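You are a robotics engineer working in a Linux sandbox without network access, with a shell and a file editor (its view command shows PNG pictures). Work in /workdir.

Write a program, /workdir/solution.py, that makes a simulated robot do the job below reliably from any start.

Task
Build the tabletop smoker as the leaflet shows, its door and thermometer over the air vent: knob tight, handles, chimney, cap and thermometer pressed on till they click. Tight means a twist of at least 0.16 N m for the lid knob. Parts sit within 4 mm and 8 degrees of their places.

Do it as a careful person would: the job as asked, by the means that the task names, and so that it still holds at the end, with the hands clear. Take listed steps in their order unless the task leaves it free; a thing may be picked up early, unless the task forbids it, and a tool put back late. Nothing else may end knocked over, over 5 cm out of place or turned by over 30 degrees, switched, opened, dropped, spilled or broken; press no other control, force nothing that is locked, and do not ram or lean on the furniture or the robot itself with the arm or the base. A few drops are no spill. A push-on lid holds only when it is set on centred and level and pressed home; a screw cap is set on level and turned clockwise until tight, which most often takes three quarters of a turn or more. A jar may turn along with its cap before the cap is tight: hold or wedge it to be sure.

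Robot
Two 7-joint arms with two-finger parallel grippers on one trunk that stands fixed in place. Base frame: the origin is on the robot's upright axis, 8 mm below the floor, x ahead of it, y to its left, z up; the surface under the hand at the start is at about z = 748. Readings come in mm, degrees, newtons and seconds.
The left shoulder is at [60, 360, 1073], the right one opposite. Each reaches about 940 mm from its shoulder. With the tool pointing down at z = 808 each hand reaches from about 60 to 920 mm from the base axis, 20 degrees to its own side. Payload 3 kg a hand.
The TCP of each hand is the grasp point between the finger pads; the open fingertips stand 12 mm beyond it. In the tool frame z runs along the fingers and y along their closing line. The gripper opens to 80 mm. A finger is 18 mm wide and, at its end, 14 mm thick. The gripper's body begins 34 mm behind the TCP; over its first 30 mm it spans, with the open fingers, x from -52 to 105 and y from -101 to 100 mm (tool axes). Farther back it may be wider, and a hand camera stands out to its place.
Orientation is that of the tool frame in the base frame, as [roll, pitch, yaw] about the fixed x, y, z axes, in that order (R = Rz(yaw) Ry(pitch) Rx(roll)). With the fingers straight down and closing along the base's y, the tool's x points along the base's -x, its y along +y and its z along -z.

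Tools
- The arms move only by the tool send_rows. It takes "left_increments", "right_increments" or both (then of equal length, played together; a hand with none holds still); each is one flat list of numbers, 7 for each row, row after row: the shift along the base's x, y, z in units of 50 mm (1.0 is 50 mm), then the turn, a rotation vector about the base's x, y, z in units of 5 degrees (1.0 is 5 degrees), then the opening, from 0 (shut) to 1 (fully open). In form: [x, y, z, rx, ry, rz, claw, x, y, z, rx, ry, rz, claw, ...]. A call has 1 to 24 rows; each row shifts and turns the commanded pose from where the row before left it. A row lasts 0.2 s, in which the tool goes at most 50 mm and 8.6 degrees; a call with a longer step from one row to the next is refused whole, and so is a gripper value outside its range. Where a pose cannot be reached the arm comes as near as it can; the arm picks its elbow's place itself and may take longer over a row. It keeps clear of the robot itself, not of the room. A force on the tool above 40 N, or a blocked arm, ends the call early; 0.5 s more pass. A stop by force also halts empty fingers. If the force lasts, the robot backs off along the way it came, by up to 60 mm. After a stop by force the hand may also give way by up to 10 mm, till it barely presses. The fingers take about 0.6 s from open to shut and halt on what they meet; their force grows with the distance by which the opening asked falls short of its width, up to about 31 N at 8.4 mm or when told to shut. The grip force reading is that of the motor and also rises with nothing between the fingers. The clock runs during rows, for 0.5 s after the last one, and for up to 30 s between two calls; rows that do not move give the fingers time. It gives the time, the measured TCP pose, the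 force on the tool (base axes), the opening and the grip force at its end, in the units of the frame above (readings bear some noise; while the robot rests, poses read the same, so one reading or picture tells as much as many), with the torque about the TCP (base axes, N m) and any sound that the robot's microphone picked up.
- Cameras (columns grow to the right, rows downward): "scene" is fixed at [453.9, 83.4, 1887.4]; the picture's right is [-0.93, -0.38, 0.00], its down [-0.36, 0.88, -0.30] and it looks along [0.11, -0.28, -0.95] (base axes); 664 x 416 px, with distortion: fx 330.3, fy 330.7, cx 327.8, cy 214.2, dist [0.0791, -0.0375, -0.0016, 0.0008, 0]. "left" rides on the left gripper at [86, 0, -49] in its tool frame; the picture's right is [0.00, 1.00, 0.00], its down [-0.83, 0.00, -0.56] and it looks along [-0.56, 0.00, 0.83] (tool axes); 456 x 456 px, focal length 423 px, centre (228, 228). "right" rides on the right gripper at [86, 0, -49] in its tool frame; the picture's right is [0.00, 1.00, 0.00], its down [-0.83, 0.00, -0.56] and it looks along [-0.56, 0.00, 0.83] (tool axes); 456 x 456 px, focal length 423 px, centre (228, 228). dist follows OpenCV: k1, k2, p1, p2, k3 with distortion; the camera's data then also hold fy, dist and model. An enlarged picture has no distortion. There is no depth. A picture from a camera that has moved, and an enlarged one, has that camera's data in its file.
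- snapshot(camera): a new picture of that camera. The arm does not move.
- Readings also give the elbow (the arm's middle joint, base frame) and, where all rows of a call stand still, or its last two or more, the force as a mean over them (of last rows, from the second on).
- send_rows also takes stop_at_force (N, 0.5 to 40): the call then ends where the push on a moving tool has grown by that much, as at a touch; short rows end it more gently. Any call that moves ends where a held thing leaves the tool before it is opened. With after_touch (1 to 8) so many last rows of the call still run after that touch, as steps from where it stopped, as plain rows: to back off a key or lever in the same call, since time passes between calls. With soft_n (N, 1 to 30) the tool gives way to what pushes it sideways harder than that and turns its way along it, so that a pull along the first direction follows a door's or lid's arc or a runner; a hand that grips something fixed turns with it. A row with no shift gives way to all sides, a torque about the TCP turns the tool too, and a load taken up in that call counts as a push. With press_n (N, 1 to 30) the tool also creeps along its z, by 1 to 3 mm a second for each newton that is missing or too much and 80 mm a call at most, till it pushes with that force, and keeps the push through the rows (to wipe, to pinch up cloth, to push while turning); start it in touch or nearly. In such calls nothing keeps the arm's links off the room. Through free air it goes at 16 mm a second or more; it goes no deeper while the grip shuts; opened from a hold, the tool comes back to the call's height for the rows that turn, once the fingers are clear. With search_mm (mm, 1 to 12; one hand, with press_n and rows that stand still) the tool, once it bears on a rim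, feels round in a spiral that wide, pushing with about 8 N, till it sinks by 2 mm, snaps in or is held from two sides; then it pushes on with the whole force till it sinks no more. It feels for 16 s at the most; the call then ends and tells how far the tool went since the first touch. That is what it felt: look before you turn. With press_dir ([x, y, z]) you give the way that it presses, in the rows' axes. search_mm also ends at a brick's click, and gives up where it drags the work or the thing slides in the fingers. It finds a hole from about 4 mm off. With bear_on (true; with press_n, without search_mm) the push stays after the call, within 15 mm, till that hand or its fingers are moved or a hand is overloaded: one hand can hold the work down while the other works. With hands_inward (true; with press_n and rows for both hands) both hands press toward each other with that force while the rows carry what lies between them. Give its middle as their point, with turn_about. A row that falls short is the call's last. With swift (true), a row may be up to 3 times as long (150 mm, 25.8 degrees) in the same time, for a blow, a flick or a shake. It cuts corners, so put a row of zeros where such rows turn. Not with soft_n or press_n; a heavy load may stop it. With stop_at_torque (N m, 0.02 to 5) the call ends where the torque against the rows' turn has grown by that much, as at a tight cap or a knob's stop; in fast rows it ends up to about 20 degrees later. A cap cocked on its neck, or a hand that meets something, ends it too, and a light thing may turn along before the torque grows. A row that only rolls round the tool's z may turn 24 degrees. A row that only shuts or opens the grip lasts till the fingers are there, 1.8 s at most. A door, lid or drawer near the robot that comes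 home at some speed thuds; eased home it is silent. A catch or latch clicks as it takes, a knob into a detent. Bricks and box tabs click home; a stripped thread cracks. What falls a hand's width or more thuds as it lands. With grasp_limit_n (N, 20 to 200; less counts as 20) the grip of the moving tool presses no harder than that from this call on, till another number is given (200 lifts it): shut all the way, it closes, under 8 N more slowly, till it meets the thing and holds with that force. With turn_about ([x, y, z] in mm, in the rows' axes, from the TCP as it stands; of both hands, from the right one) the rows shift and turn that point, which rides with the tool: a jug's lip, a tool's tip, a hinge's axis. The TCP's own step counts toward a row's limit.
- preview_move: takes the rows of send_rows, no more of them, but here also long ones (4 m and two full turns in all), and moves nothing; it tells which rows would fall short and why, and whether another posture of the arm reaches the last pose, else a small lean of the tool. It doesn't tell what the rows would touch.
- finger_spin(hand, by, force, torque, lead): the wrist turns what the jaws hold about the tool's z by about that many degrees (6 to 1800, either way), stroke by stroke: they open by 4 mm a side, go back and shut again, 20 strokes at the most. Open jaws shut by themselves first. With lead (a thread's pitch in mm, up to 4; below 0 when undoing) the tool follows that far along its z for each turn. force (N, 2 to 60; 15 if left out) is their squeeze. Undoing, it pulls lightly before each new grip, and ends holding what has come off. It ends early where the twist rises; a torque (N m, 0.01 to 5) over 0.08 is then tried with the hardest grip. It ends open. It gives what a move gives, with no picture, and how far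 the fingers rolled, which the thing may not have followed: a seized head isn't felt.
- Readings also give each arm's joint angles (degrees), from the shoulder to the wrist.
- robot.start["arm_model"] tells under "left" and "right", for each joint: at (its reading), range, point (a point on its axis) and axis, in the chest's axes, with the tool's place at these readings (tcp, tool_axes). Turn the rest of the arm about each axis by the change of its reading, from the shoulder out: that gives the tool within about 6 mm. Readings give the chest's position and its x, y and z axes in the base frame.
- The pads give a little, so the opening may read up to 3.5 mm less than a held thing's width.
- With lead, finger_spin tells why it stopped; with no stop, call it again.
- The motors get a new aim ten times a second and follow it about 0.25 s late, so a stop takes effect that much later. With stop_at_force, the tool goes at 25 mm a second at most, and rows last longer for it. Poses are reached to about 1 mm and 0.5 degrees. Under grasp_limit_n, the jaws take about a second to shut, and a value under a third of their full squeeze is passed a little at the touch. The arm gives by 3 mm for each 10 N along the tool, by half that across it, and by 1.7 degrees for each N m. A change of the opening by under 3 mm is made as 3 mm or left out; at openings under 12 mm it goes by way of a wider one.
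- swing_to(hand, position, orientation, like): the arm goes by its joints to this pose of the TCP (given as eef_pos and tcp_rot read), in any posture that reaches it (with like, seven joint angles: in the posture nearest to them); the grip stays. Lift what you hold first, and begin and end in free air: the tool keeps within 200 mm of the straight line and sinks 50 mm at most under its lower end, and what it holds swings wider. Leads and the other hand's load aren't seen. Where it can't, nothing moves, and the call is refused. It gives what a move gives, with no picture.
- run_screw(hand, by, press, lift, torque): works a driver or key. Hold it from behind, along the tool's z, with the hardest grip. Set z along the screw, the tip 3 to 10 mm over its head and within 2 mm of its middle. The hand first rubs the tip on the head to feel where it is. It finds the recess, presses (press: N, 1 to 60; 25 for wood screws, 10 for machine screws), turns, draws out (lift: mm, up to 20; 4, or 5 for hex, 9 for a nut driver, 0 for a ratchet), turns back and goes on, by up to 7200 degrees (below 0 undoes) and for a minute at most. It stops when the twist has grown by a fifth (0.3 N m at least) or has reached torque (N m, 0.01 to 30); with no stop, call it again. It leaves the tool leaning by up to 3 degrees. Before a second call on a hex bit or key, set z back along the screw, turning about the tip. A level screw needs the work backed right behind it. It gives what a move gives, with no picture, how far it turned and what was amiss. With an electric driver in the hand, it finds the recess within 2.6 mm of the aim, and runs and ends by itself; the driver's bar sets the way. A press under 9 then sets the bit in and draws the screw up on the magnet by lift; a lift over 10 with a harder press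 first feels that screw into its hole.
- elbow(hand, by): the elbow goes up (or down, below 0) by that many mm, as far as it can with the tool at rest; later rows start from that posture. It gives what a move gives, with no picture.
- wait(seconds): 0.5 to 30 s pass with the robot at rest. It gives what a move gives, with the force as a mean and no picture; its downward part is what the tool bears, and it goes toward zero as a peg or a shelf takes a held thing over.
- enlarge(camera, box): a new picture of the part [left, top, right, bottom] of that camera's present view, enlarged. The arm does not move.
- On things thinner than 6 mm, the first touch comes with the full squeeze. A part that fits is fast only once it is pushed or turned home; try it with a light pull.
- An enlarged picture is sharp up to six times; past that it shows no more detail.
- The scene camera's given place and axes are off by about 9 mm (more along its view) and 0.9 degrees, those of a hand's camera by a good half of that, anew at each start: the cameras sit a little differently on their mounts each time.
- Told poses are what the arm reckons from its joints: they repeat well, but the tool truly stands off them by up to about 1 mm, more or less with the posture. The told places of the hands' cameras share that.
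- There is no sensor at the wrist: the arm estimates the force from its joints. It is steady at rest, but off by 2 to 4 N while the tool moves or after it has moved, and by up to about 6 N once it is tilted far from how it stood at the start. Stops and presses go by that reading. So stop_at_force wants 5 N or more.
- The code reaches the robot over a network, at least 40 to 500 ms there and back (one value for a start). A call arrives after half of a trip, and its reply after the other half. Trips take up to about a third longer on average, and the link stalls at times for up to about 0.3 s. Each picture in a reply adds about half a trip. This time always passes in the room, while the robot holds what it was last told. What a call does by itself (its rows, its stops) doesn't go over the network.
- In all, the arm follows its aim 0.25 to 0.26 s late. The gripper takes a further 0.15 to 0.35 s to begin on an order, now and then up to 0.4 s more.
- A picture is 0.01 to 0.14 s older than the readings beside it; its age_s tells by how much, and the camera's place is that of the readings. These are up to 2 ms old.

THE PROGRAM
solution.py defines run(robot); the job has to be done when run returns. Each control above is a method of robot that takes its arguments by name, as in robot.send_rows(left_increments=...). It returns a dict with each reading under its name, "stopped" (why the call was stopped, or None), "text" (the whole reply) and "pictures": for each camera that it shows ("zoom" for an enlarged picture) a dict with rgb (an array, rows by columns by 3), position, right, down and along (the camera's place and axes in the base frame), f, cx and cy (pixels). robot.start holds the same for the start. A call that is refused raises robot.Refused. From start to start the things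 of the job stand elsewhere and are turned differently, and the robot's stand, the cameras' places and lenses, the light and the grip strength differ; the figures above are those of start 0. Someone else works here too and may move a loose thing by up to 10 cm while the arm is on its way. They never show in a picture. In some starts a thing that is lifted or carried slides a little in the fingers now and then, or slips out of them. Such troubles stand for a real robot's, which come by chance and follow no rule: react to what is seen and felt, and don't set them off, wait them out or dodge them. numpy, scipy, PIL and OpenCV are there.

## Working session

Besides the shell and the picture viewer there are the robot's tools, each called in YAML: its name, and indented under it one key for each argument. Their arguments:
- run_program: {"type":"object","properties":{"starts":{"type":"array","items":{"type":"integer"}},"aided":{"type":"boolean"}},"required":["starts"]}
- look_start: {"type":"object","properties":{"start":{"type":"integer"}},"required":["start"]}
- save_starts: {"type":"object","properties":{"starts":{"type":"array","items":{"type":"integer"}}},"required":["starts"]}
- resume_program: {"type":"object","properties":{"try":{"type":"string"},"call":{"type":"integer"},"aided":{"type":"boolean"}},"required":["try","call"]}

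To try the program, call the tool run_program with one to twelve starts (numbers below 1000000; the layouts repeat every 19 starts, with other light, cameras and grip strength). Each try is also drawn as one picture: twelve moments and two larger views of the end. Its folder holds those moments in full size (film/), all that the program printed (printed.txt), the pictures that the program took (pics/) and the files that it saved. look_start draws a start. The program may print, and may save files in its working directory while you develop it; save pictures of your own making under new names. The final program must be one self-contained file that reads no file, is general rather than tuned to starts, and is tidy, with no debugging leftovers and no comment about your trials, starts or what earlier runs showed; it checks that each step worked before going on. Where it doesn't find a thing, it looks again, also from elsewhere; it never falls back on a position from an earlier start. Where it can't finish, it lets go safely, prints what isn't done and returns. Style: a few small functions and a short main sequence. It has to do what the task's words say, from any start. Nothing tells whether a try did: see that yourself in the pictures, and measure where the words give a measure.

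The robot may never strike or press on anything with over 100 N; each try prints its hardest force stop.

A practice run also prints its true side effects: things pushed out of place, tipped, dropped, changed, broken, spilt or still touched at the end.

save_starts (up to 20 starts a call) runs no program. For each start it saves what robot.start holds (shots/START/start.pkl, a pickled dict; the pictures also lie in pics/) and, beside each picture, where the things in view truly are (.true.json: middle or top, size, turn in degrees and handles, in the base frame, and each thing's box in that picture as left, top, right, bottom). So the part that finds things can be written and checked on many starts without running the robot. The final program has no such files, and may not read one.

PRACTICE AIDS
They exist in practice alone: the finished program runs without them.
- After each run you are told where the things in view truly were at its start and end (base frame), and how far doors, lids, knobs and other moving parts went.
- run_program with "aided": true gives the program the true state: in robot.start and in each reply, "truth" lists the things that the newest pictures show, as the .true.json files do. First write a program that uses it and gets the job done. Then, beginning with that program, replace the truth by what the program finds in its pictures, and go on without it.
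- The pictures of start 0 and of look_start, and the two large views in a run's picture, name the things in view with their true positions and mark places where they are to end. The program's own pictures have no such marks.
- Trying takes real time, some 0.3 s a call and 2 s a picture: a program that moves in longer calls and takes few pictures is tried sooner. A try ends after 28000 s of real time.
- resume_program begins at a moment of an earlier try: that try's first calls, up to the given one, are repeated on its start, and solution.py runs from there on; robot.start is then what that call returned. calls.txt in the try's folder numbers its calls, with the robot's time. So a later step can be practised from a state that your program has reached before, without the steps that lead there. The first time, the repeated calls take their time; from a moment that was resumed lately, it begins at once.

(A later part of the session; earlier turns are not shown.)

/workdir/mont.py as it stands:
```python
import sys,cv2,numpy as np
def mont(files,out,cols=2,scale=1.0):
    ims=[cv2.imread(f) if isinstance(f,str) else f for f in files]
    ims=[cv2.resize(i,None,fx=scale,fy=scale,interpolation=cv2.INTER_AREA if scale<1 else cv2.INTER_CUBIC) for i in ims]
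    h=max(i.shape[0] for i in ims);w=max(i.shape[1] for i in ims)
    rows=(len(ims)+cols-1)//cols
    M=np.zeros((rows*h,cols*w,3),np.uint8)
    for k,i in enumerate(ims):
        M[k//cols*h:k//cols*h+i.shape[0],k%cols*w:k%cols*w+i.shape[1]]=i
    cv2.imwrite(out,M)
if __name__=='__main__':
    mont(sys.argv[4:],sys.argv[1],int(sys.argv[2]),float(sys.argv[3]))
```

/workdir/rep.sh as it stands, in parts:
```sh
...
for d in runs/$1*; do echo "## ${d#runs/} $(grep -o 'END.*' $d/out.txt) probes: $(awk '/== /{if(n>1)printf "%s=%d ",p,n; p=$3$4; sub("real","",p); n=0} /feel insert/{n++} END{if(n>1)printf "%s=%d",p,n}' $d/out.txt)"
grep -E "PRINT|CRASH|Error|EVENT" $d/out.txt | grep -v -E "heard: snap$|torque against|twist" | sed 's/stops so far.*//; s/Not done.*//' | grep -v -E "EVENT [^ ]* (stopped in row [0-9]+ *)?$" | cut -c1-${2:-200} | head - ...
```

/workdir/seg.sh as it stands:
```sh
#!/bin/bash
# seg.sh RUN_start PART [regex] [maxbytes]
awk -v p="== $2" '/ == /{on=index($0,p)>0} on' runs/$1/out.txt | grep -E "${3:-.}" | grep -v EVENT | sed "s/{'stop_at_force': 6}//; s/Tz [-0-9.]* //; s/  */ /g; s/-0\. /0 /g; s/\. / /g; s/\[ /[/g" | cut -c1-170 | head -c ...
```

```bash
cd /workdir && cat src/d_arm.py src/b_shapes.py
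```

```text
# ---------------------------------------------------------------- moving

DOWN = frame(pitch=180)
DOWNWARD = [0, 0, -1]
NEAREST, FARTHEST = 232, 717  # from the shoulder to the wrist
MOST_SPIN = 148  # of the hand, either way from the middle of its range


def tool_pose(position, yaw, tilt=0):
    """Fingers down, and leaning by the tilt away from the camera, which looks along the yaw."""
    return frame(*position, pitch=-tilt, yaw=yaw) @ DOWN


def heading(tool):
    return yaw_of(tool @ DOWN)


def lean(tool):
    return np.degrees(np.arccos(np.clip(-tool[..., 2, 2], -1, 1)))


def raised(pose, height):
    return frame(z=height) @ pose


class Arm:
    """One arm with its latest readings."""

    def __init__(self, robot, name):
        self.robot, self.name, self.side = robot, name, 1 if name == "left" else -1
        self.shoulder = np.array([60, 360 * self.side, 1073])
        self.clicks, self.camera = 0, robot.start["pictures"][name]
        self.note(robot.start)
        self.opening = min(self.width, 80)
        self.lens = Lens(inv(self.pose) @ camera_pose(self.camera), np.eye(4))
        self.home = tool_pose([390, 590 * self.side, 1200], 35 * self.side)

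    def note(self, reply):
        self.pose = frame(*reply[self.name + "_eef_pos"], *reply[self.name + "_tcp_rot"])
        self.width, self.joints = reply[self.name + "_width"], reply[self.name + "_joint angles"]
        self.push = reply[self.name + "_ft_force"][2]
        sounds = " ".join(line for line in reply["text"].splitlines() if line.startswith("heard"))
        self.clicks += sounds.count("snap") - sounds.count("pop")
        return reply["stopped"]

    def shoot(self, body=None):
        """Takes a picture, enlarged around a body if there is room for that."""
        self.note(self.robot.wait(seconds=0.5))
        if body:
            centre = np.array([self.camera["cx"], self.camera["cy"]])
            x, y, z = apply(inv(self.pose @ self.lens.mount @ self.lens.error), body.middle)
            half = max(40, (body.shape.radius + 25) * self.camera["f"] / z)
            if half < 0.85 * centre.min():
                middle = (centre + np.array([x, y]) * self.camera["f"] / z).clip(half, 2 * centre - half)
                reply = self.robot.enlarge(camera=self.name, box=np.r_[middle - half, middle + half].round().tolist())
                return Shot(reply["pictures"]["zoom"], self.lens, self.width)
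        return Shot(self.robot.snapshot(camera=self.name)["pictures"][self.name], self.lens, self.width)

    def send(self, steps, **options):
        """Plays steps of a shift and a turn each. Gives why they were stopped, if they were."""
        rows = [[*step[:3] / 50, *step[3:] / 5, self.opening / 80] for step in steps]
        for first in range(0, len(rows), 24):
            increments = {self.name + "_increments": np.ravel(rows[first:first + 24]).tolist()}
            stopped = self.note(self.robot.send_rows(**increments, **options))
            if stopped:
                return stopped
        return None

    def follow(self, *poses, pace=45, **options):
        """Goes through the poses, at most by the pace in a row."""
        steps = []
        for before, after in zip((self.pose, *poses), poses):
            step = np.r_[after[:3, 3] - before[:3, 3], turn_of(after @ inv(before))]
            count = int(max(norm(step[:3]) / pace, norm(step[3:]) / 8.4)) + 1
            steps += [step / count] * count
        return self.send(steps, **options)

    def move(self, *poses, **options):
        stopped = self.follow(*poses, **options)
        if stopped:
            raise Trouble(f"the {self.name} hand was stopped: {stopped}")

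    def aim(self, pose):
        """Takes out what is left of the way to a pose near by."""
        for _ in range(3):
            if norm(self.pose[:3, 3] - pose[:3, 3]) < 0.4 and norm(turn_of(inv(self.pose) @ pose)) < 0.4:
                break
            self.move(pose, pace=10)

    def stay(self, rows, **options):
        return self.send(np.zeros((rows, 6)), **options)

    def jaws(self, opening):
        if opening != self.opening:
            self.opening = opening
            self.stay(3)

    def wrist(self, pose):
        """From the shoulder to the middle of the wrist."""
        axis = pose[:3, 2]
        flange = pose[:3, 3] - 207 * axis - self.shoulder
        outward = flange * [1, 1, 0]
        outward -= (outward @ axis) * axis
        return flange - 88 * outward / norm(outward)

    def polar(self, pose):
        """Radius, bearing, height, spin and lean of a pose, seen from the shoulder."""
        x, y, z = pose[:3, 3] - self.shoulder
        bearing, yaw = np.degrees(np.arctan2(y, x)), heading(pose)
        lean = turn_of(frame(yaw=-yaw) @ pose @ DOWN)
        return np.r_[np.hypot(x, y), bearing, z, wrap(yaw - bearing + 45 * self.side), lean]

    def from_polar(self, polar):
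        """That pose, or the nearest to it within reach."""
        radius, bearing, z, spin = polar[:4]
        pose = frame(*self.shoulder, yaw=bearing) @ frame(radius, 0, z, yaw=spin - 45 * self.side)
        pose[:3, :3] = pose[:3, :3] @ Rotation.from_rotvec(polar[4:], degrees=True).as_matrix() @ DOWN[:3, :3]
        wrist = self.wrist(pose)
        out = norm(wrist[:2])
        allowed = np.clip(out, *np.sqrt((np.square([NEAREST, FARTHEST]) - wrist[2] ** 2).clip(0)))
        pose[:2, 3] += wrist[:2] * (allowed / out - 1)
        return pose

    def strain(self, pose):
        """How awkward a pose is for the arm: infinite if out of reach."""
        stretch, spin = norm(self.wrist(pose)), abs(self.polar(pose)[3])
        if not NEAREST < stretch < FARTHEST or spin > MOST_SPIN:
            return np.inf
        return max(0, stretch - 690, 270 - stretch) / 4 + (spin / 90) ** 2

    def bodies(self, pose, opening):
        """The fingers, the hand and the forearm at a pose."""
        wrist = self.wrist(pose)
        forearm = frame(*self.shoulder + wrist, yaw=np.degrees(np.arctan2(wrist[1], wrist[0])))
        return [Body(finger_shape(round(opening)), pose), Body(WRIST, pose), Body(FOREARM, forearm)]

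    def shadow(self, pose):
        """Points along the whole arm at a pose, as seen from above."""
        corners = np.array([self.shoulder, self.shoulder + self.wrist(pose), pose[:3, 3] - 207 * pose[:3, 2], pose[:3, 3]])
        return np.linspace(corners[:-1, :2], corners[1:, :2], 12).reshape(-1, 2)

    def leg(self, start, end):
        change = abs(end - start)
        count = int(max(norm(change[:3] * [1, 12, 1]) / 40,
                        (abs((end - start)[[1, 3]].sum()) + norm(change[4:])) / 8)) + 1
        return [self.from_polar(polar) for polar in np.linspace(start, end, count + 1)]

    def travel(self, goal, obstacles, load=None):
        """Goes up, across and down to the goal, no higher than is needed to clear everything."""
        def is_clear(pose):
            carried = [Body(load.shape, pose @ load.pose)] if load else []
            return clearance(self.bodies(pose, max(self.width, self.opening)) + carried, obstacles, 25) >= 25

        start, end = self.polar(self.pose), self.polar(goal)
        for height in np.arange(max(start[2], end[2]), max(start[2], end[2], 130) + 25, 25):
            over = [np.r_[polar[:2], height, polar[3:]] for polar in (start, end)]
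            if all(is_clear(pose) for pose in self.leg(*over)):
                break
        corners = [start, *over, end]
        poses = [pose for a, b in zip(corners, corners[1:]) for pose in self.leg(a, b)[1:]]
        self.move(*poses, pace=30 if load else 48)

    def park(self, obstacles):
        """Leaves the table to the other arm and straightens the elbow."""
        if norm(self.pose[:3, 3] - self.home[:3, 3]) > 20:
            self.travel(self.home, obstacles)
        if abs(self.joints[2]) > 20:
            orientation = Rotation.from_matrix(self.home[:3, :3]).as_euler("xyz", degrees=True)
            with contextlib.suppress(self.robot.Refused):
                self.note(self.robot.swing_to(hand=self.name, position=self.home[:3, 3].tolist(),
                                              orientation=orientation.tolist(), like=[-35, -29, 0, 128, 0, 80, 0]))


# ---------------------------------------------------------------- the parts' shapes

@functools.cache
def around(*angles):
    return np.array([frame(yaw=angle) for angle in angles])


def front_patch(radius, angle, low, high):
    """The outline of a plate or window that reaches so far to either side of a round wall's front."""
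    skin = (-radius - 0.1, -radius)
    return ([Box(skin, 0.1, (low, high), at=at) for at in around(-angle, angle)]
            + [Box(skin, radius * np.radians(angle) / 3, (z, z + 0.1), at=at)
               for at in around(-angle / 1.5, 0, angle / 1.5) for z in (low, high)])


BOWL = Shape(
    Tube((64, 37), (66, 40), drawn=False), *lathe((66, 40), (90, 65), (90, 100), wall=3),
    Tube((55, 40), (55, 48), wall=3),
    *(Tube((4, 0), (4, 0.3), at=at @ frame(-91, 0, 81, pitch=-90)) for at in around(-10.8, -3.6, 3.6, 10.8)),
    *front_patch(91, 15.7, 68, 93),
    *(Tube((4, 8), (4, 50), at=at @ frame(92, pitch=-18)) for at in around(0, 120, 240)))
BASKET = Shape(
    Tube((49.3, 0), (50, 41.7), wall=3), Tube((47, 0), (47, 22), wall=26, drawn=False),
    Tube((47, 0), (47, 3), drawn=False))
CHUNK = Shape(Tube((18.3, 0), (18.3, 36)))
BARREL = Shape(
    Tube((90, 12), (90, 132), wall=3), Tube((85.5, 0), (85.5, 18), wall=3), *front_patch(86.6, 14.6, 33.5, 63.5),
    *(Box(x, sorted((side * y, side * 34.4)), (22.4, 70.3)) for side in (1, -1)
      for x, y in (((-102.6, -86), 31.2), ((-102.6, -100.6), 25))),
    Box((-102.6, -86), 34.4, (22.4, 24)),
    *(Box(15.9, y, (94.5, 105.8), at=at) for at in around(0, 180) for y in ((89, 110.5), (115.6, 119))),
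    *(Box((inner, 87), 6, (z - 3, z), at=at) for at in around(*range(30, 360, 60)) for inner, z in ((78, 112), (68, 67))))
DOOR = Shape(Box(1.3, 29.8, (0, 50)), Box(3.9, 11.7, (50, 67.5)))
HANDLE = Shape(Box(12.3, 2.1, (0, 13)), Box(34, 7.2, (14, 30)))
PAN = Shape(
    Tube((57, 0), (57, 3)), Tube((59, 3), (65, 29), wall=2, drawn=False), Tube((75, 30), (75, 31), wall=12),
    *lathe((4, 3), (4, 50), (9, 50), (9, 63)))
GRATE = Shape(
    Tube((83.6, 0.9), (83.6, 2.1), wall=2.4), Box(2, 17, (3, 26)),
    *(Tube((1.2, -half), (1.2, half), at=frame(x, 0, 1.5, roll=90))
      for x in 13.7 * np.arange(-5, 6) for half in [np.sqrt(81 ** 2 - x ** 2)]))
LID = Shape(
    *lathe((85.5, 0), (85.5, 8), (91, 8), (91, 11), (90, 11), (86, 35), (68, 56), (3, 56), (3, 70)),
    Tube((10.5, 56), (10.5, 68), wall=2, at=frame(45)), Tube((9, 56), (9, 60), at=frame(45), drawn=False),
    Tube((7.7, 56), (7.7, 68), wall=3, at=frame(-46)), Tube((6, 56), (6, 60), at=frame(-46), drawn=False))
KNOB = Shape(*lathe((8, 0), (8, 15.5), (11, 15.5), (15, 20), (15, 30.5), (11, 34)))
CHIMNEY = Shape(Tube((14, 0), (14, 60), wall=1.9))
CAP = Shape(*lathe((9, 0), (11, 10.5), (19, 10.5), (19, 19.5), (1, 28.5)))
THERMOMETER = Shape(*lathe((0.8, 0), (1.8, 3), (1.8, 41.9), (18, 41.9), (18, 52)))
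STAND = Shape(
    Box(34.8, 124.6, (0, 10)), Box(15, (90, 120), (10, 46.5)), Tube((10, 10), (10, 22), at=frame(y=45)),
    *(Box(x, (-120, -56), (10, 24)) for x in ((-7, -2.3), (2.3, 7))))
REST = Shape(
    Box(40, 45, (0, 7)), *(Box(19.7, y, (7, 21), at=at) for y in ((18, 22.3), (27.7, 32)) for at in around(0, 180)))
TABLE = Shape(Box((0, 1200), 1100, (-60, -0.5), drawn=False))


@functools.cache
def finger_shape(opening):
    """Both fingers in the tool's frame: pads, their carriers and the links to the gripper's body."""
    solids = []
    for at in (np.diag([1, side, 1, 1]) @ frame(y=opening / 2) for side in (1, -1)):
        solids += [Box((8.8, 9), y, (-6, 9.6), at=at) for y in ((0, 9.4), (9.4, 14.3))]
        solids += [Box(8.9, (0, 14.3), (-6, 9.5), at=at, drawn=False), Box(5.5, (0, 14.3), (9, 12), at=at, drawn=False),
                   Box(8.9, (-6, 0), (-20, 0), at=at @ frame(0, 14.3, -6, roll=34), drawn=False),
                   Box(11, (12, 26), (-34, -23), at=at, drawn=False)]
    return Shape(*solids)


WRIST = Shape(
    Box(15, 102, (-50, -34)), Box(23, 102, (-100, -50)), Box((-52, -33), 16, (-82, -43)),
    Box(12, 12, (-36, 0), at=frame(86, 0, -49, pitch=-34)), Box((20, 85), 6, (-100, -60)), Tube((50, -260), (50, -100)),
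    Box(75, 75, (-150, -115)))
FOREARM = Shape(Tube((70, -150), (70, 300), at=frame(pitch=-90)))
```

```bash
cd /workdir && ./seg.sh 024_start9 knob "fit#|turn_knob \(|PRINT|IN " 5000; echo; ./seg.sh 024_start4 knob "fit#|turn_knob \(|PRINT|IN " 4500
```

```text
1061|599 fit#69 locate LID [107] by [-1 -0.8 1.2 0 0 0 ] at [696.5 137.3 957.6 17.3] score [0.39]
1068|602 fit#70 locate KNOB [108] by [-0.2 -1.2 -0.2 0 0 0 ] at [815.5 -292 745 0 ] score [0.43]
1079|609 fit#71 locate KNOB [108, 109] by [0.2 1 -0.7 0.3 -0.4 0 ] at [815.7 -291 744.3 0 ] score [0.42, 0.4]
1109|631 fit#72 host LID [107, 110, 112] by [0.5 -0.2 -1.4 -0.2 0 0.1] at [697 137.1 956.2 17.4] score [0.38, 0.4, 0.35]
1109|631 fit#73 held KNOB [110, 111] by [-0.4 -0.3 -0.7 0.5 -0.6 0 ] at [695.6 137.1 1038.9 17 ] score [0.27, 0.38]
1119|639 insert IN knob [-0.1 0 4.1 0 -0.1 -0.1]
1130|645 fit#74 locate LID [113] by [-0.4 0.5 1.2 0 0 0 ] at [696.5 137.6 957.4 17.4] score [0.39]
1175|661 turn_knob (np.float64(223.77924697639926), True)
1214|675 turn_knob (np.float64(280.56271979883905), False)
1247|687 turn_knob (np.float64(166.74301126297934), True)
1280|698 turn_knob (np.float64(186.33185223711808), True)
1321|712 turn_knob (np.float64(280.47195260483886), False)
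1360|724 turn_knob (np.float64(280.2154828823052), False)
1377|732 turn_knob (np.float64(4.677782732981825), True)
1387|741 turn_knob (np.float64(4.313264500217542), True)
1394|745 fit#75 locate LID [114] by [-0.1 -0.5 0.8 0.1 0 -1.8] at [696.4 137 958.2 15.6] score [0.34]

937|510 fit#66 locate LID [84] by [-0.9 -0.6 0.4 0 0.2 0 ] at [748.7 30.4 946.4 9.3] score [0.4]
946|514 fit#67 locate KNOB [85] by [0 0 0 0 0 -0.] at [492.1 584.4 733.2 0 ] score [0.02]
948|515 PRINT knob: the knob is not where it was expected
1107|585 fit#68 locate LID [106] by [0.3 0.5 0.1 -0.1 0.1 0.1] at [749 30.9 946.5 9.4] score [0.41]
1113|588 fit#69 locate KNOB [107] by [0.5 -0.5 -0.1 0 0 0.3] at [801.9 -207.9 733.2 0.3] score [0.41]
1124|594 fit#70 locate KNOB [107, 108] by [-0.1 0.2 0 0.3 0.2 0 ] at [801.8 -207.6 733.1 0.3] score [0.41, 0.46]
1152|614 fit#71 host LID [106, 109, 111] by [0.7 -0.1 -0.7 -0.1 0 0 ] at [749.7 30.9 945.8 9.4] score [0.4, 0.37, 0.33]
1152|614 fit#72 held KNOB [109, 110] by [-0.4 -0.5 0.3 0.4 -0.1 0 ] at [749.3 31 1029.3 -5.4] score [0.32, 0.37]
1162|623 insert IN knob [0.1 -0.3 3.8 0.3 -0.3 0.3]
1174|629 fit#73 locate LID [112] by [-0.4 0.3 0.7 0 0 0.1] at [749.3 31.1 946.5 9.6] score [0.38]
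1220|643 turn_knob (np.float64(280.1124537722872), False)
1260|657 turn_knob (np.float64(280.3812082587843), False)
1304|671 turn_knob (np.float64(280.30107195998085), False)
1351|685 turn_knob (np.float64(280.5713032681548), False)
1398|699 turn_knob (np.float64(280.0477832087063), False)
1427|710 turn_knob (np.float64(109.51685742681485), True)
1444|719 turn_knob (np.float64(48.57786908599604), True)
1454|725 turn_knob (np.float64(5.044113493330883), True)
1461|729 fit#74 locate LID [113] by [4.1 -0.6 0 0 0 -4.7] at [753.4 30.5 946.5 4.8] score [0.23]
1470|733 PRINT knob: something is in the way of the left hand
1628|802 fit#75 locate LID [134] by [-0.3 0.3 -0.1 0 -0.1 0.1] at [753.1 30.9 946.4 5 ] score [0.19]
1636|806 fit#76 locate KNOB [135] by [0 0 0 0 0 -0.] at [493.3 584.2 732.8 0 ] score [-0.02]
1638|807 PRINT knob: the knob is not where it was expected
1799|877 fit#77 locate LID [156] by [0.1 0 -0.1 0 0 0.2] at [753.2 30.9 946.4 5.1] score [0.21]
1808|881 fit#78 locate KNOB [157] by [2.8 7.7 0 0 -0.1 -19.3] at [489.9 600.4 735 -20 ] score [0.19]
1819|888 fit#79 locate KNOB [157, 158] by [1.4 -2.3 0.2 2.7 -4.6 -4 ] at [491.3 598.1 735.2 -23.1] score [-0.04, 0.02]
1827|895 PRINT knob: something is in the way of the left hand
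1988|965 fit#80 locate LID [179] by [0.4 -0.2 -0.1 0 0 -0.1] at [753.6 30.7 946.2 5 ] score [0.2]
1997|969 fit#81 locate KNOB [180] by [8.5 -1 0 -0.1 0.1 -29.6] at [500.2 588.5 734.9 -27.9] score [0.2]
2007|974 fit#82 locate KNOB [180, 181] by [-5 -3.3 -0.7 -2.9 3.9 -13.4] at [495.2 585.1 734.3 -41.2] score [-0.01, 0.02]
2015|981 PRINT knob: something is in the way of the left hand
2182|1054 fit#83 locate LID [202] by [-0.1 0 -0.1 0 -0.1 0 ] at [753.6 30.8 946.1 5.1] score [0.21]
2190|1058 fit#84 locate KNOB [203] by [0 0 0 0 0 -0.] at [485.2 591.7 734.9 1.8] score [-0.01]
2193|1059 PRINT knob: the knob is not where it was expected
2359|1130 fit#85 locate LID [224] by [-0.1 -0.1 -0.1 0 -0.1 0 ] at [753.5 30.6 946 5.1] score [0.2]
2368|1134 fit#86 locate KNOB [225] by [0 0 0 0 0 0.] at [485.9 592.9 735.4 1.6] score [0.01]
2370|1135 PRINT knob: the knob is not where it was expected
2370|1135 PRINT SKIP the knob could not be fitted
```

```bash
cd /workdir && cat devpatch.py | head -c 6000
```

```text
# ======== development logging
import resource, sys, time, pickle, traceback, builtins
np.set_printoptions(precision=1, suppress=True, linewidth=200)
G = dict(bench=None, clock=0, shots=[], fits=[], calls=0, t0=time.time(), truth=None)
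def log(*a): open("out.txt", "a").write(f"{G['clock']:.0f}|{G['calls']} " + " ".join(map(str, a)) + "\n")
def print(*a): log("PRINT", *a)
def six(P): return np.r_[P[:3, 3], turn_of(P)].round(1)
def who(): return [f.name for f in traceback.extract_stack()[:-2] if f.name not in ("wrapped", "<genexpr>", "<lambda>")]
def sname(shape): return next((k for k, v in globals().items() if v is shape and k.isupper()), "?")
class Spy:
    def __init__(s, r): s.r = r; s.start = r.start; s.Refused = r.Refused
    def __getattr__(s, n):
        def call(**k):
            r = getattr(s.r, n)(**k); G["calls"] += 1; G["clock"] = r.get("clock", G["clock"])
            if n in ("snapshot", "enlarge"): G["truth"] = r.get("truth")
            h = "left" if "left_increments" in k or k.get("hand") == "left" else "right"
            extra = [x[:260] for x in r["text"].split("\n") if x and not x.startswith(("left_", "right_", "chest", "clock")) and "joints allow" not in x] if n != "snapshot" else []
            extra = [x[:17] if "changed by as much" in x else x for x in extra]
            extra = [x.replace("; the commanded pose is now the measured one", "") for x in extra if "stops so far" not in x]
            if any("heard" in x or len(x) > 17 and "stopped" in x for x in extra): log("EVENT", "/".join(who()[-4:-1]), *extra)
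            opts = {a: b for a, b in k.items() if "increments" not in a and a != "press_dir"}
            if n == "send_rows" and (opts or extra or not any(k[h + "_increments"][:6])) or n == "swing_to":
                log("   .", "/".join(who()[-4:-1]), h[0], opts if n == "send_rows" else n, np.array(r[h + "_eef_pos"]), "F", np.array(r[h + "_ft_force"]), "Tz", r[h + "_ft_torque"][2], "w", r[h + "_width"], *extra)
            return r
        return call
_shot = Shot.__init__
def shot_init(s, picture, lens, opening):
    _shot(s, picture, lens, opening); b = G["bench"]; s.i = len(G["shots"]); G["recent"] = G.get("recent", [])[-2:] + [s]
    G["shots"].append(dict(picture, cam=next(a.name for a in b.arms if a.lens is lens), opening=opening, mount=lens.mount, error=lens.error, truth=G["truth"], call=G["calls"], table=b.table,
                           tag=G.get("part", "") + ":" + "/".join(who()[-4:-1]), things={k: (sname(v.shape), v.pose) for k, v in b.things.items() if k not in b.lost}, tool=b.arm.pose, q=b.arm.joints))
Shot.__init__ = shot_init
def note_fit(body, shots, others, tag, before, slack=None, about=None):
    G["fits"].append(dict(shape=sname(body.shape), before=before, pose=body.pose, shots=[s.i for s in shots], others=[(sname(v.shape), v.pose) for v in others], who=tag, part=G.get("part"), slack=slack, about=about))
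    for s in shots: G["shots"][s.i].update(told=s.told, holder=(s.blockers[1].pose, G["bench"].arm.width) if len(s.blockers) > 1 else None)
    log(f"  fit#{len(G['fits']) - 1}", tag, sname(body.shape), [s.i for s in shots], "by", np.r_[(body.pose - before)[:3, 3], turn_of(body.pose @ inv(before))], "at", np.r_[body.pose[:3, 3], yaw_of(body.pose)], "score", [round(float(score(body, [s], others)), 2) for s in shots])
_locate = Bench.locate
def locate(b, name, shots, slack=STANDING):
    before = b.things[name].pose
    try: _locate(b, name, shots, slack)
    finally: note_fit(b.things[name], shots, b.others(name), "locate", before, slack)
Bench.locate = locate
_line_up = line_up
def line_up(b, p, g, v):
    host, hold = b.things[p.host].pose, g.hold; _line_up(b, p, g, v); own, across, anchor = G["recent"]
    note_fit(b.things[p.host], [v, own, anchor], b.others(p.host), "host", host, STANDING)
    note_fit(b.things[p.name], [own, across], b.others(p.name), "held", g.arm.pose @ inv(hold), HELD, g.arm.pose @ frame(z=3))
    log("  ANCHOR", (across.told - anchor.told)[:3, 3], "angle", round(wrap(heading(b.partner(g.arm).pose) - heading(g.arm.pose))))
def traced(name, after=None, owner=None):
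    f = getattr(owner, name) if owner else globals()[name]
    def wrapped(*a, **k):
        if name == "install": G["part"] = a[1].name; log("==", a[1].name, f"real {time.time() - G['t0']:.0f} cpu {time.process_time():.0f}"); dump()
        r = f(*a, **k)
        if after: log(" ", name, after(r, *a))
        return r
    setattr(owner, name, wrapped) if owner else globals().__setitem__(name, wrapped)
def dump():
    b = G["bench"]
    G.setdefault("states", {})[G.get("part")] = dict(call=G["calls"], table=b.table, things={k: (sname(v.shape), v.pose) for k, v in b.things.items()}, lens=[(a.lens.mount, a.lens.error) for a in b.arms], arm=b.arms.index(b.arm), lost=set(b.lost), carriers=dict(b.carriers), clicks=b.clicks)
traced("install")
traced("choose_grasp", lambda g, b, p: f"{g.arm.name} grip {p.grips.index(g.grip) if g.grip in p.grips else -1} tilt {-np.degrees(np.arcsin(g.hold[2, 0])):.0f} lean {lean(b.things[p.name].pose @ g.hold):.0f}/{lean(b.things[p.host].pose @ g.goal @ g.hold):.0f} direct {g.direct} j3 {g.arm.joints[2]}")
traced("feel", lambda r, a, g, *k: f"{who()[-1]} off {(a.pose - g)[:3, 3]}")
traced("line_up", lambda r, b, p, g, v: f"HOLD {p.name} {six(G['hold'] @ inv(g.hold))}")
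traced("take", lambda r, b, p, g: G.__setitem__("hold", g.hold) or f"w {g.arm.width}")
traced("turn_knob", lambda r, *a: r)
traced("insert", lambda r, b, p, g, v: f"IN {p.name} {six(inv(b.seat(p)) @ g.arm.pose @ inv(g.goal @ g.hold) @ p.seat)}")
traced("is_seated", lambda r, b, p: f"{r} {six(inv(b.seat(p)) @ b.things[p.name].pose)}", Bench)
traced("survey", lambda r, b: f"table {b.table:.1f} lens {[six(a.lens.error) for a in b.arms]} missing {b.lost} rss {resource.getrusage(resource.RUSAGE_SELF).ru_maxrss >> 10}", Bench)
_init = Bench.__init__
def bench_init(s, robot):
    G["bench"] = s; _init(s, robot)
    if STATE:
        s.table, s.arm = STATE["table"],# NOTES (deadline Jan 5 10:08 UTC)
Run 018: after a t
```

```bash
cd /workdir && for s in 4 9; do awk '/ == /{on=index($0,"== knob")>0} on' runs/024_start$s/out.txt | grep -E "turn_knob" | grep -v EVENT | sed "s/.*turn_knob\/send/send/; s/{'stop_at_torque.*True}/T/; s/{'press_n': 20.*True}/P/; s/fit_part\/tighten\///; s/tighten\/turn_knob\///;  s/  */ /g; s/stopped in//; s/(left hand).*//; s/np.float64//" | grep -v -E "jaws|press_n" | cut -c1-100 | tail -32 | head -c 3200; echo; done
```

```text
1260|657 turn_knob ((280.3812082587843), False)
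1274|664 . stay l P [ 750.6 31.8 1027.9] F [-3.9 2.2 19. ] Tz 0.24 w 30.0
1279|665 . turn_knob l T [ 751.8 30.3 1027. ] F [-2.1 0.5 20.7] Tz 0.2 w 30.0
1285|666 . turn_knob l T [ 750.8 29.3 1026.2] F [-1.1 -1.6 19.5] Tz 0.05 w 30.0
1291|667 . turn_knob l T [ 749.5 29.6 1025.6] F [-3.1 0.8 19.7] Tz 0.03 w 30.0
1300|668 . turn_knob l T [ 749.7 30.8 1024.9] F [-7.2 3.8 20. ] Tz 0.26 w 30.0
1301|669 . turn_knob l T [ 749.7 30.9 1024.7] F [-4.3 1.2 18.4] Tz 0.18 w 30.0
1304|671 turn_knob ((280.30107195998085), False)
1318|678 . stay l P [ 749.7 30. 1021.3] F [-7.8 3.3 16.7] Tz 0.13 w 29.6
1324|679 . turn_knob l T [ 749.3 31. 1020.7] F [-8.7 4.6 19.2] Tz 0.21 w 29.4
1330|680 . turn_knob l T [ 750.3 32.7 1019.7] F [-6.1 7.2 18.9] Tz 0.1 w 29.4
1337|681 . turn_knob l T [ 751.5 32.2 1019. ] F [-2.1 6.9 19.2] Tz 0.18 w 29.4
1343|682 . turn_knob l T [ 752. 30.8 1018.4] F [ 2.3 0.5 19.5] Tz 0.17 w 29.4
1344|683 . turn_knob l T [ 751.9 30.6 1018.3] F [ 2.5 0.4 20.8] Tz 0.08 w 29.4
1351|685 turn_knob ((280.5713032681548), False)
1366|692 . stay l P [ 750.1 31.3 1029.8] F [ 1.8 0.6 20. ] Tz 0.06 w 29.6
1372|693 . turn_knob l T [ 749.7 31.6 1028.5] F [ 1.3 1.5 20.3] Tz 0.09 w 29.6
1378|694 . turn_knob l T [ 749.9 32. 1026.7] F [-2.1 4.8 20.6] Tz -0.01 w 29.4
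1386|695 . turn_knob l T [ 750.3 32.1 1025.2] F [ 1. 3.1 21.6] Tz 0.05 w 29.6
1394|696 . turn_knob l T [ 750.5 31.4 1023.8] F [ 1.5 0.1 19.2] Tz -0.08 w 29.4
1395|697 . turn_knob l T [ 750.4 31.4 1023.7] F [ 1.4 0.9 19.3] Tz 0.22 w 29.4
1398|699 turn_knob ((280.0477832087063), False)
1412|706 . stay l P [ 750.7 30.8 1027.8] F [-4.1 0.3 18.9] Tz 0.06 w 30.0
1419|707 . turn_knob l T [ 750. 31.9 1026.4] F [-6. 3.8 21.1] Tz -0.03 w 29.8
1424|708 . turn_knob l T [ 751.5 32.3 1025.8] F [-1.3 0. -0.5] Tz 0.17 w 30.0  row 15 
1427|710 turn_knob ((109.51685742681485), True)
1436|716 . stay l P [ 750.7 31.5 1026.6] F [-0.2 2.3 18.2] Tz 0.02 w 30.0
1442|717 . turn_knob l T [ 751. 31.6 1025.2] F [-0.6 0.6 -1.2] Tz 0.06 w 30.0  row 19 
1444|719 turn_knob ((48.57786908599604), True)
1450|722 . stay l P [ 750.6 31.4 1027.6] F [-0.7 1. 19.1] Tz 0.04 w 30.0
1451|723 . turn_knob l T [ 750.9 31. 1026.5] F [ 1.1 0.8 -0.1] Tz 0.0 w 30.0  row 3 
1454|725 turn_knob ((5.044113493330883), True)

1211|673 . turn_knob l T [ 695.6 136.7 1036.4] F [-9.5 1.6 20.5] Tz -0.06 w 29.9
1214|675 turn_knob ((280.56271979883905), False)
1228|682 . stay l P [ 696.6 138.4 1039.1] F [-5.1 2. 19.4] Tz -0.1 w 29.6
1234|683 . turn_knob l T [ 697.8 137. 1038.4] F [-0.5 0.4 20.4] Tz 0.01 w 29.6
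1240|684 . turn_knob l T [ 696.9 135.5 1038. ] F [-3.5 -1.4 22.3] Tz -0.21 w 29.6
1243|685 . turn_knob l T [ 696.4 135.2 1037.8] F [0.6 1.2 1.2] Tz 0.16 w 29.6  row 11 
1247|687 turn_knob ((166.74301126297934), True)
1257|693 . stay l P [ 696.4 137.4 1039.2] F [-6.1 3.1 20.6] Tz -0.13 w 29.9
1263|694 . turn_knob l T [ 698.5 135.2 1039. ] F [-0.7 -3.5 20.1] Tz -0.19 w 29.9
1271|695 . turn_knob l T [ 696.9 132.9 1037.9] F [-1.9 -4.3 21.1] Tz -0.15 w 29.8
1278|696 . turn_knob l T [ 695.9 133.9 1037.8] F [-2.5 0. 1.6] Tz 0.15 w 29.8  row 19 
1280|698 turn_knob ((186.33185223711808), True)
1292|705 . stay l P [ 696.5 137.7 1038.5] F [-5.4 1.7 19. ] Tz -0.19 w 29.4
1300|706 . turn_knob l T [ 697.4 136.6 1038. ] F [-3.8 0.5 19.7] Tz -0.03 w 29.4
1306|707 . turn_knob l T [ 696.7 135.6 1037.6] F [-4.4 1.1 20.8] Tz -0.02 w 29.4
1312|708 . turn_knob l T [ 695.9 135.7 1037.2] F [-8.3 0. 19.1] Tz 0.15 w 29.4
1317|709 . turn_knob l T [ 696.4 136.6 1035.6] F [-4.9 -0.9 20.8] Tz -0.14 w 29.4
1318|710 . turn_knob l T [ 696.4 136.6 1035.6] F [-4.4 -0.8 19.5] Tz 0.04 w 29.4
1321|712 turn_knob ((280.47195260483886), False)
1333|717 . stay l P [ 696.6 137.7 1038.9] F [-6. 2.8 20.1] Tz -0.12 w 29.2
1340|718 . turn_knob l T [ 697.9 136.4 1038.7] F [-1.3 -1.1 18.6] Tz 0.14 w 29.2
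1345|719 . turn_knob l T [ 697. 134.7 1038.4] F [-3.7 -0.9 21. ] Tz 0.05 w 29.1
1351|720 . turn_knob l T [ 696.6 135.4 1038.3] F [-6.8 -0.8 19.7] Tz 0.04 w 29.1
1356|721 . turn_knob l T [ 696.4 136.8 1037.9] F [-6.8 0.2 19.7] Tz -0.09 w 29.1
1357|722 . turn_knob l T [ 696.5 136.9 1037.9] F [-4.4 0.7 22.1] Tz 0.11 w 29.1
1360|724 turn_knob ((280.2154828823052), False)
1372|729 . stay l P [ 696.9 137.8 1037.9] F [-6.5 3. 19.9] Tz -0.14 w 28.9
1373|730 . turn_knob l T [ 697.1 138.1 1037.9] F [-0.2 1.2 -0.4] Tz -0.01 w 28.9  row 3 
1377|732 turn_knob ((4.677782732981825), True)
1383|738 . stay l P [ 697. 136.9 1038. ] F [-9.4 2.4 22.8] Tz -0.27 w 29.2
1384|739 . turn_knob l T [ 697. 137.1 1038. ] F [-2.6 -0.5 0.7] Tz -0.11 w 28.9  row 3 
1387|741 turn_knob ((4.313264500217542), True)
```

```bash
cd /workdir && export OMP_NUM_THREADS=1 OPENBLAS_NUM_THREADS=1 && python3 sf.py "024_start4:[73,74];024_start9:[74,75]" 2 456 full 2>&1 | tail -3; cat sf.py | head -40; cat vt.py | head -60
```

```text
"""sf.py RUN "[fit idx]" cols size [full] [last] : overlays of logged fits"""
from vt import *
ims=[]
for spec in sys.argv[1].split(';'):
    r,idx=spec.split(':'); S,D=dev(r)
    for k in eval(idx):
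        f=D['fits'][k]; b=Body(globals()[f['shape']],f['pose'])
        for i in f['shots'][-1 if 'last' in sys.argv else 0:]: ims.append(draw(S[i],[b],B(f['others']),int(sys.argv[3]),'full' not in sys.argv,f"{r.split('start')[1]} #{k} s{i} {f['who']} {f['shape']}"))
show(ims,int(sys.argv[2]))
import glob,pickle,sys,time
exec(''.join(open(f).read() for f in sorted(glob.glob('/workdir/src/*.py'))))
from mont import mont
np.set_printoptions(precision=2,suppress=True,linewidth=170)
def T(p,R): M=np.eye(4); M[:3,:3]=R; M[:3,3]=p; return M
def told(p): return T(p['position'],Rotation.from_matrix(np.transpose([p['right'],p['down'],p['along']])).as_matrix())
def mounts(n):
    st=pickle.load(open(f'/workdir/shots/{n%19}/start.pkl','rb'))
    return {h:inv(frame(*st[h+'_eef_pos'],*st[h+'_tcp_rot']))@told(st['pictures'][h]) for h in ('left','right')}
def load(run,lens=None):
    d=glob.glob(f'/workdir/runs/{run}')[0]; n=int(d.split('start')[1]); L=pickle.load(open(d+'/log.pkl','rb'))
    lens=lens or {h:Lens(m,np.eye(4)) for h,m in mounts(n).items()}
    S=[]
    for i,p in enumerate(L):
        if p['cam']=='scene': continue
        s=Shot(p,lens[p['cam']],p.get('w',{}).get(p['cam'],80)); s.tag=p.get('tag'); s.cam=p['cam']; s.p=p; s.i=i; S.append(s)
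    return S,lens
def lens0():
    C=pickle.load(open('/workdir/cal0.pkl','rb')); return {h:Lens(m,frame(*C[h][:6])) for h,m in mounts(0).items()}
LEAFLET = Shape(Box(1, 210, (0, 297), at=frame(pitch=30)))
NAMES=dict(bowl=(BOWL,3.2),basket=(BASKET,0),chunk=(CHUNK,0),barrel=(BARREL,-5.5),door=(DOOR,0),pan=(PAN,0),grate=(GRATE,0),lid=(LID,0),handle=(HANDLE,0),knob=(KNOB,0),chimney=(CHIMNEY,0),cap=(CAP,0),thermometer=(THERMOMETER,0),stand=(STAND,0),rest=(REST,0),leaflet=(LEAFLET,96))
FULL='fire bowl,charcoal basket,hickory chunk,smoker barrel,fire door,water pan,cooking grate,smoker lid,side handle,lid knob,chimney,chimney cap,lid thermometer,parts stand,handle rest,leaflet'.split(',')
def bodies(tr):
    W={}
    for x in tr:
        n=x['name'].split()[-1]
        if x['name'] in FULL:
            sh,dx=NAMES[n]; b=Body(sh,frame(*x['centre'][:2],x['foot_top_z'][0],yaw=x['yaw']+90)@frame(-dx))
            if n in W and n in('handle','leaflet') and norm(W[n].middle-b.middle)>5: n+='2'
            W[n]=b
    return W
def truth(run): return bodies(pickle.load(open(glob.glob(f'/workdir/runs/{run}')[0]+'/truth.pkl','rb')))
RUNS=[f'015_start{n}' for n in(1,2,3,4)]+[f'016_start{n}' for n in(8,9,11,13,14,15,17,19)]
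def draw(s,bs,others=(),size=456,crop=True,label='',flip=True):
    px=[s.project(s.outline(b,[o for o in list(others)+list(bs)])[0]) for b in bs]
    px=np.vstack(px) if px else np.zeros((0,2))
    c,r=((px.max(0)+px.min(0))/2,np.ptp(px,axis=0).max()/2*1.12+6) if crop and len(px) else (s.size/2,s.size[0]/2)
    k=size/2/r*(-1 if flip else 1); M=np.array([[k,0,size/2-k*c[0]],[0,k,size/2-k*c[1]]])
    im=cv2.warpAffine(s.rgb[...,::-1].copy(),M,(size,size),flags=cv2.INTER_CUBIC); im=(255*(im/255.)**.7).astype(np.uint8)
    for q in px@M[:,:2].T+M[:,2]: cv2.circle(im,tuple(np.int32(q*16)),10,(0,255,0),-1,cv2.LINE_AA,4)
    cv2.putText(im,str(label),(3,14),0,.5,(0,255,255)); return im
def show(ims,cols=4): mont(ims,'/workdir/pics/a.png',cols)
def dev(run):
    """shots (each with the lens of its time; survey shots get the final one) and fits of a dev run"""
    D=pickle.load(open(glob.glob(f'/workdir/runs/{run}')[0]+'/dev.pkl','rb'))
    class Lazy(dict):
        def __missing__(S,i):
            p=D['shots'][i]; e=p if p['things'] else next((q for q in D['shots'] if q['things'] and q['cam']==p['cam']),None)
            e=e['error'] if e else list(D['states'].values())[0]['lens'][p['cam']=='right'][1]
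            s=Shot(p,Lens(p['mount'],e),p['opening']); s.p=p; s.i=i; s.tag=p['tag']; s.cam=p['cam']; s.things={k:Body(globals()[n],P) for k,(n,P) in p['things'].items()}; S[i]=s
            s.told=p.get('told',s.told)
            if p.get('holder'): s.blockers+=[Body(finger_shape(round(p['holder'][1])),p['holder'][0]),Body(WRIST,p['holder'][0])]
            return s
    return Lazy(),D
def B(pairs): return [Body(globals()[n],P) for n,P in pairs if n in globals()]
def zoom(s,bs,P,c,r,size=520):
    im=draw(s,bs,size=456*4,crop=False); q=(456-s.project(apply(P,np.array(c,float))))*4; k=r*4*s.focal/norm(apply(P,np.array(c,float))-s.pose[:3,3])
    M=np.array([[size/2/k,0,size/2-q[0]*size/2/k],[0,size/2/k,size/2-q[1]*size/2/k]]); return cv2.warpAffine(im,M,(size,size))
```

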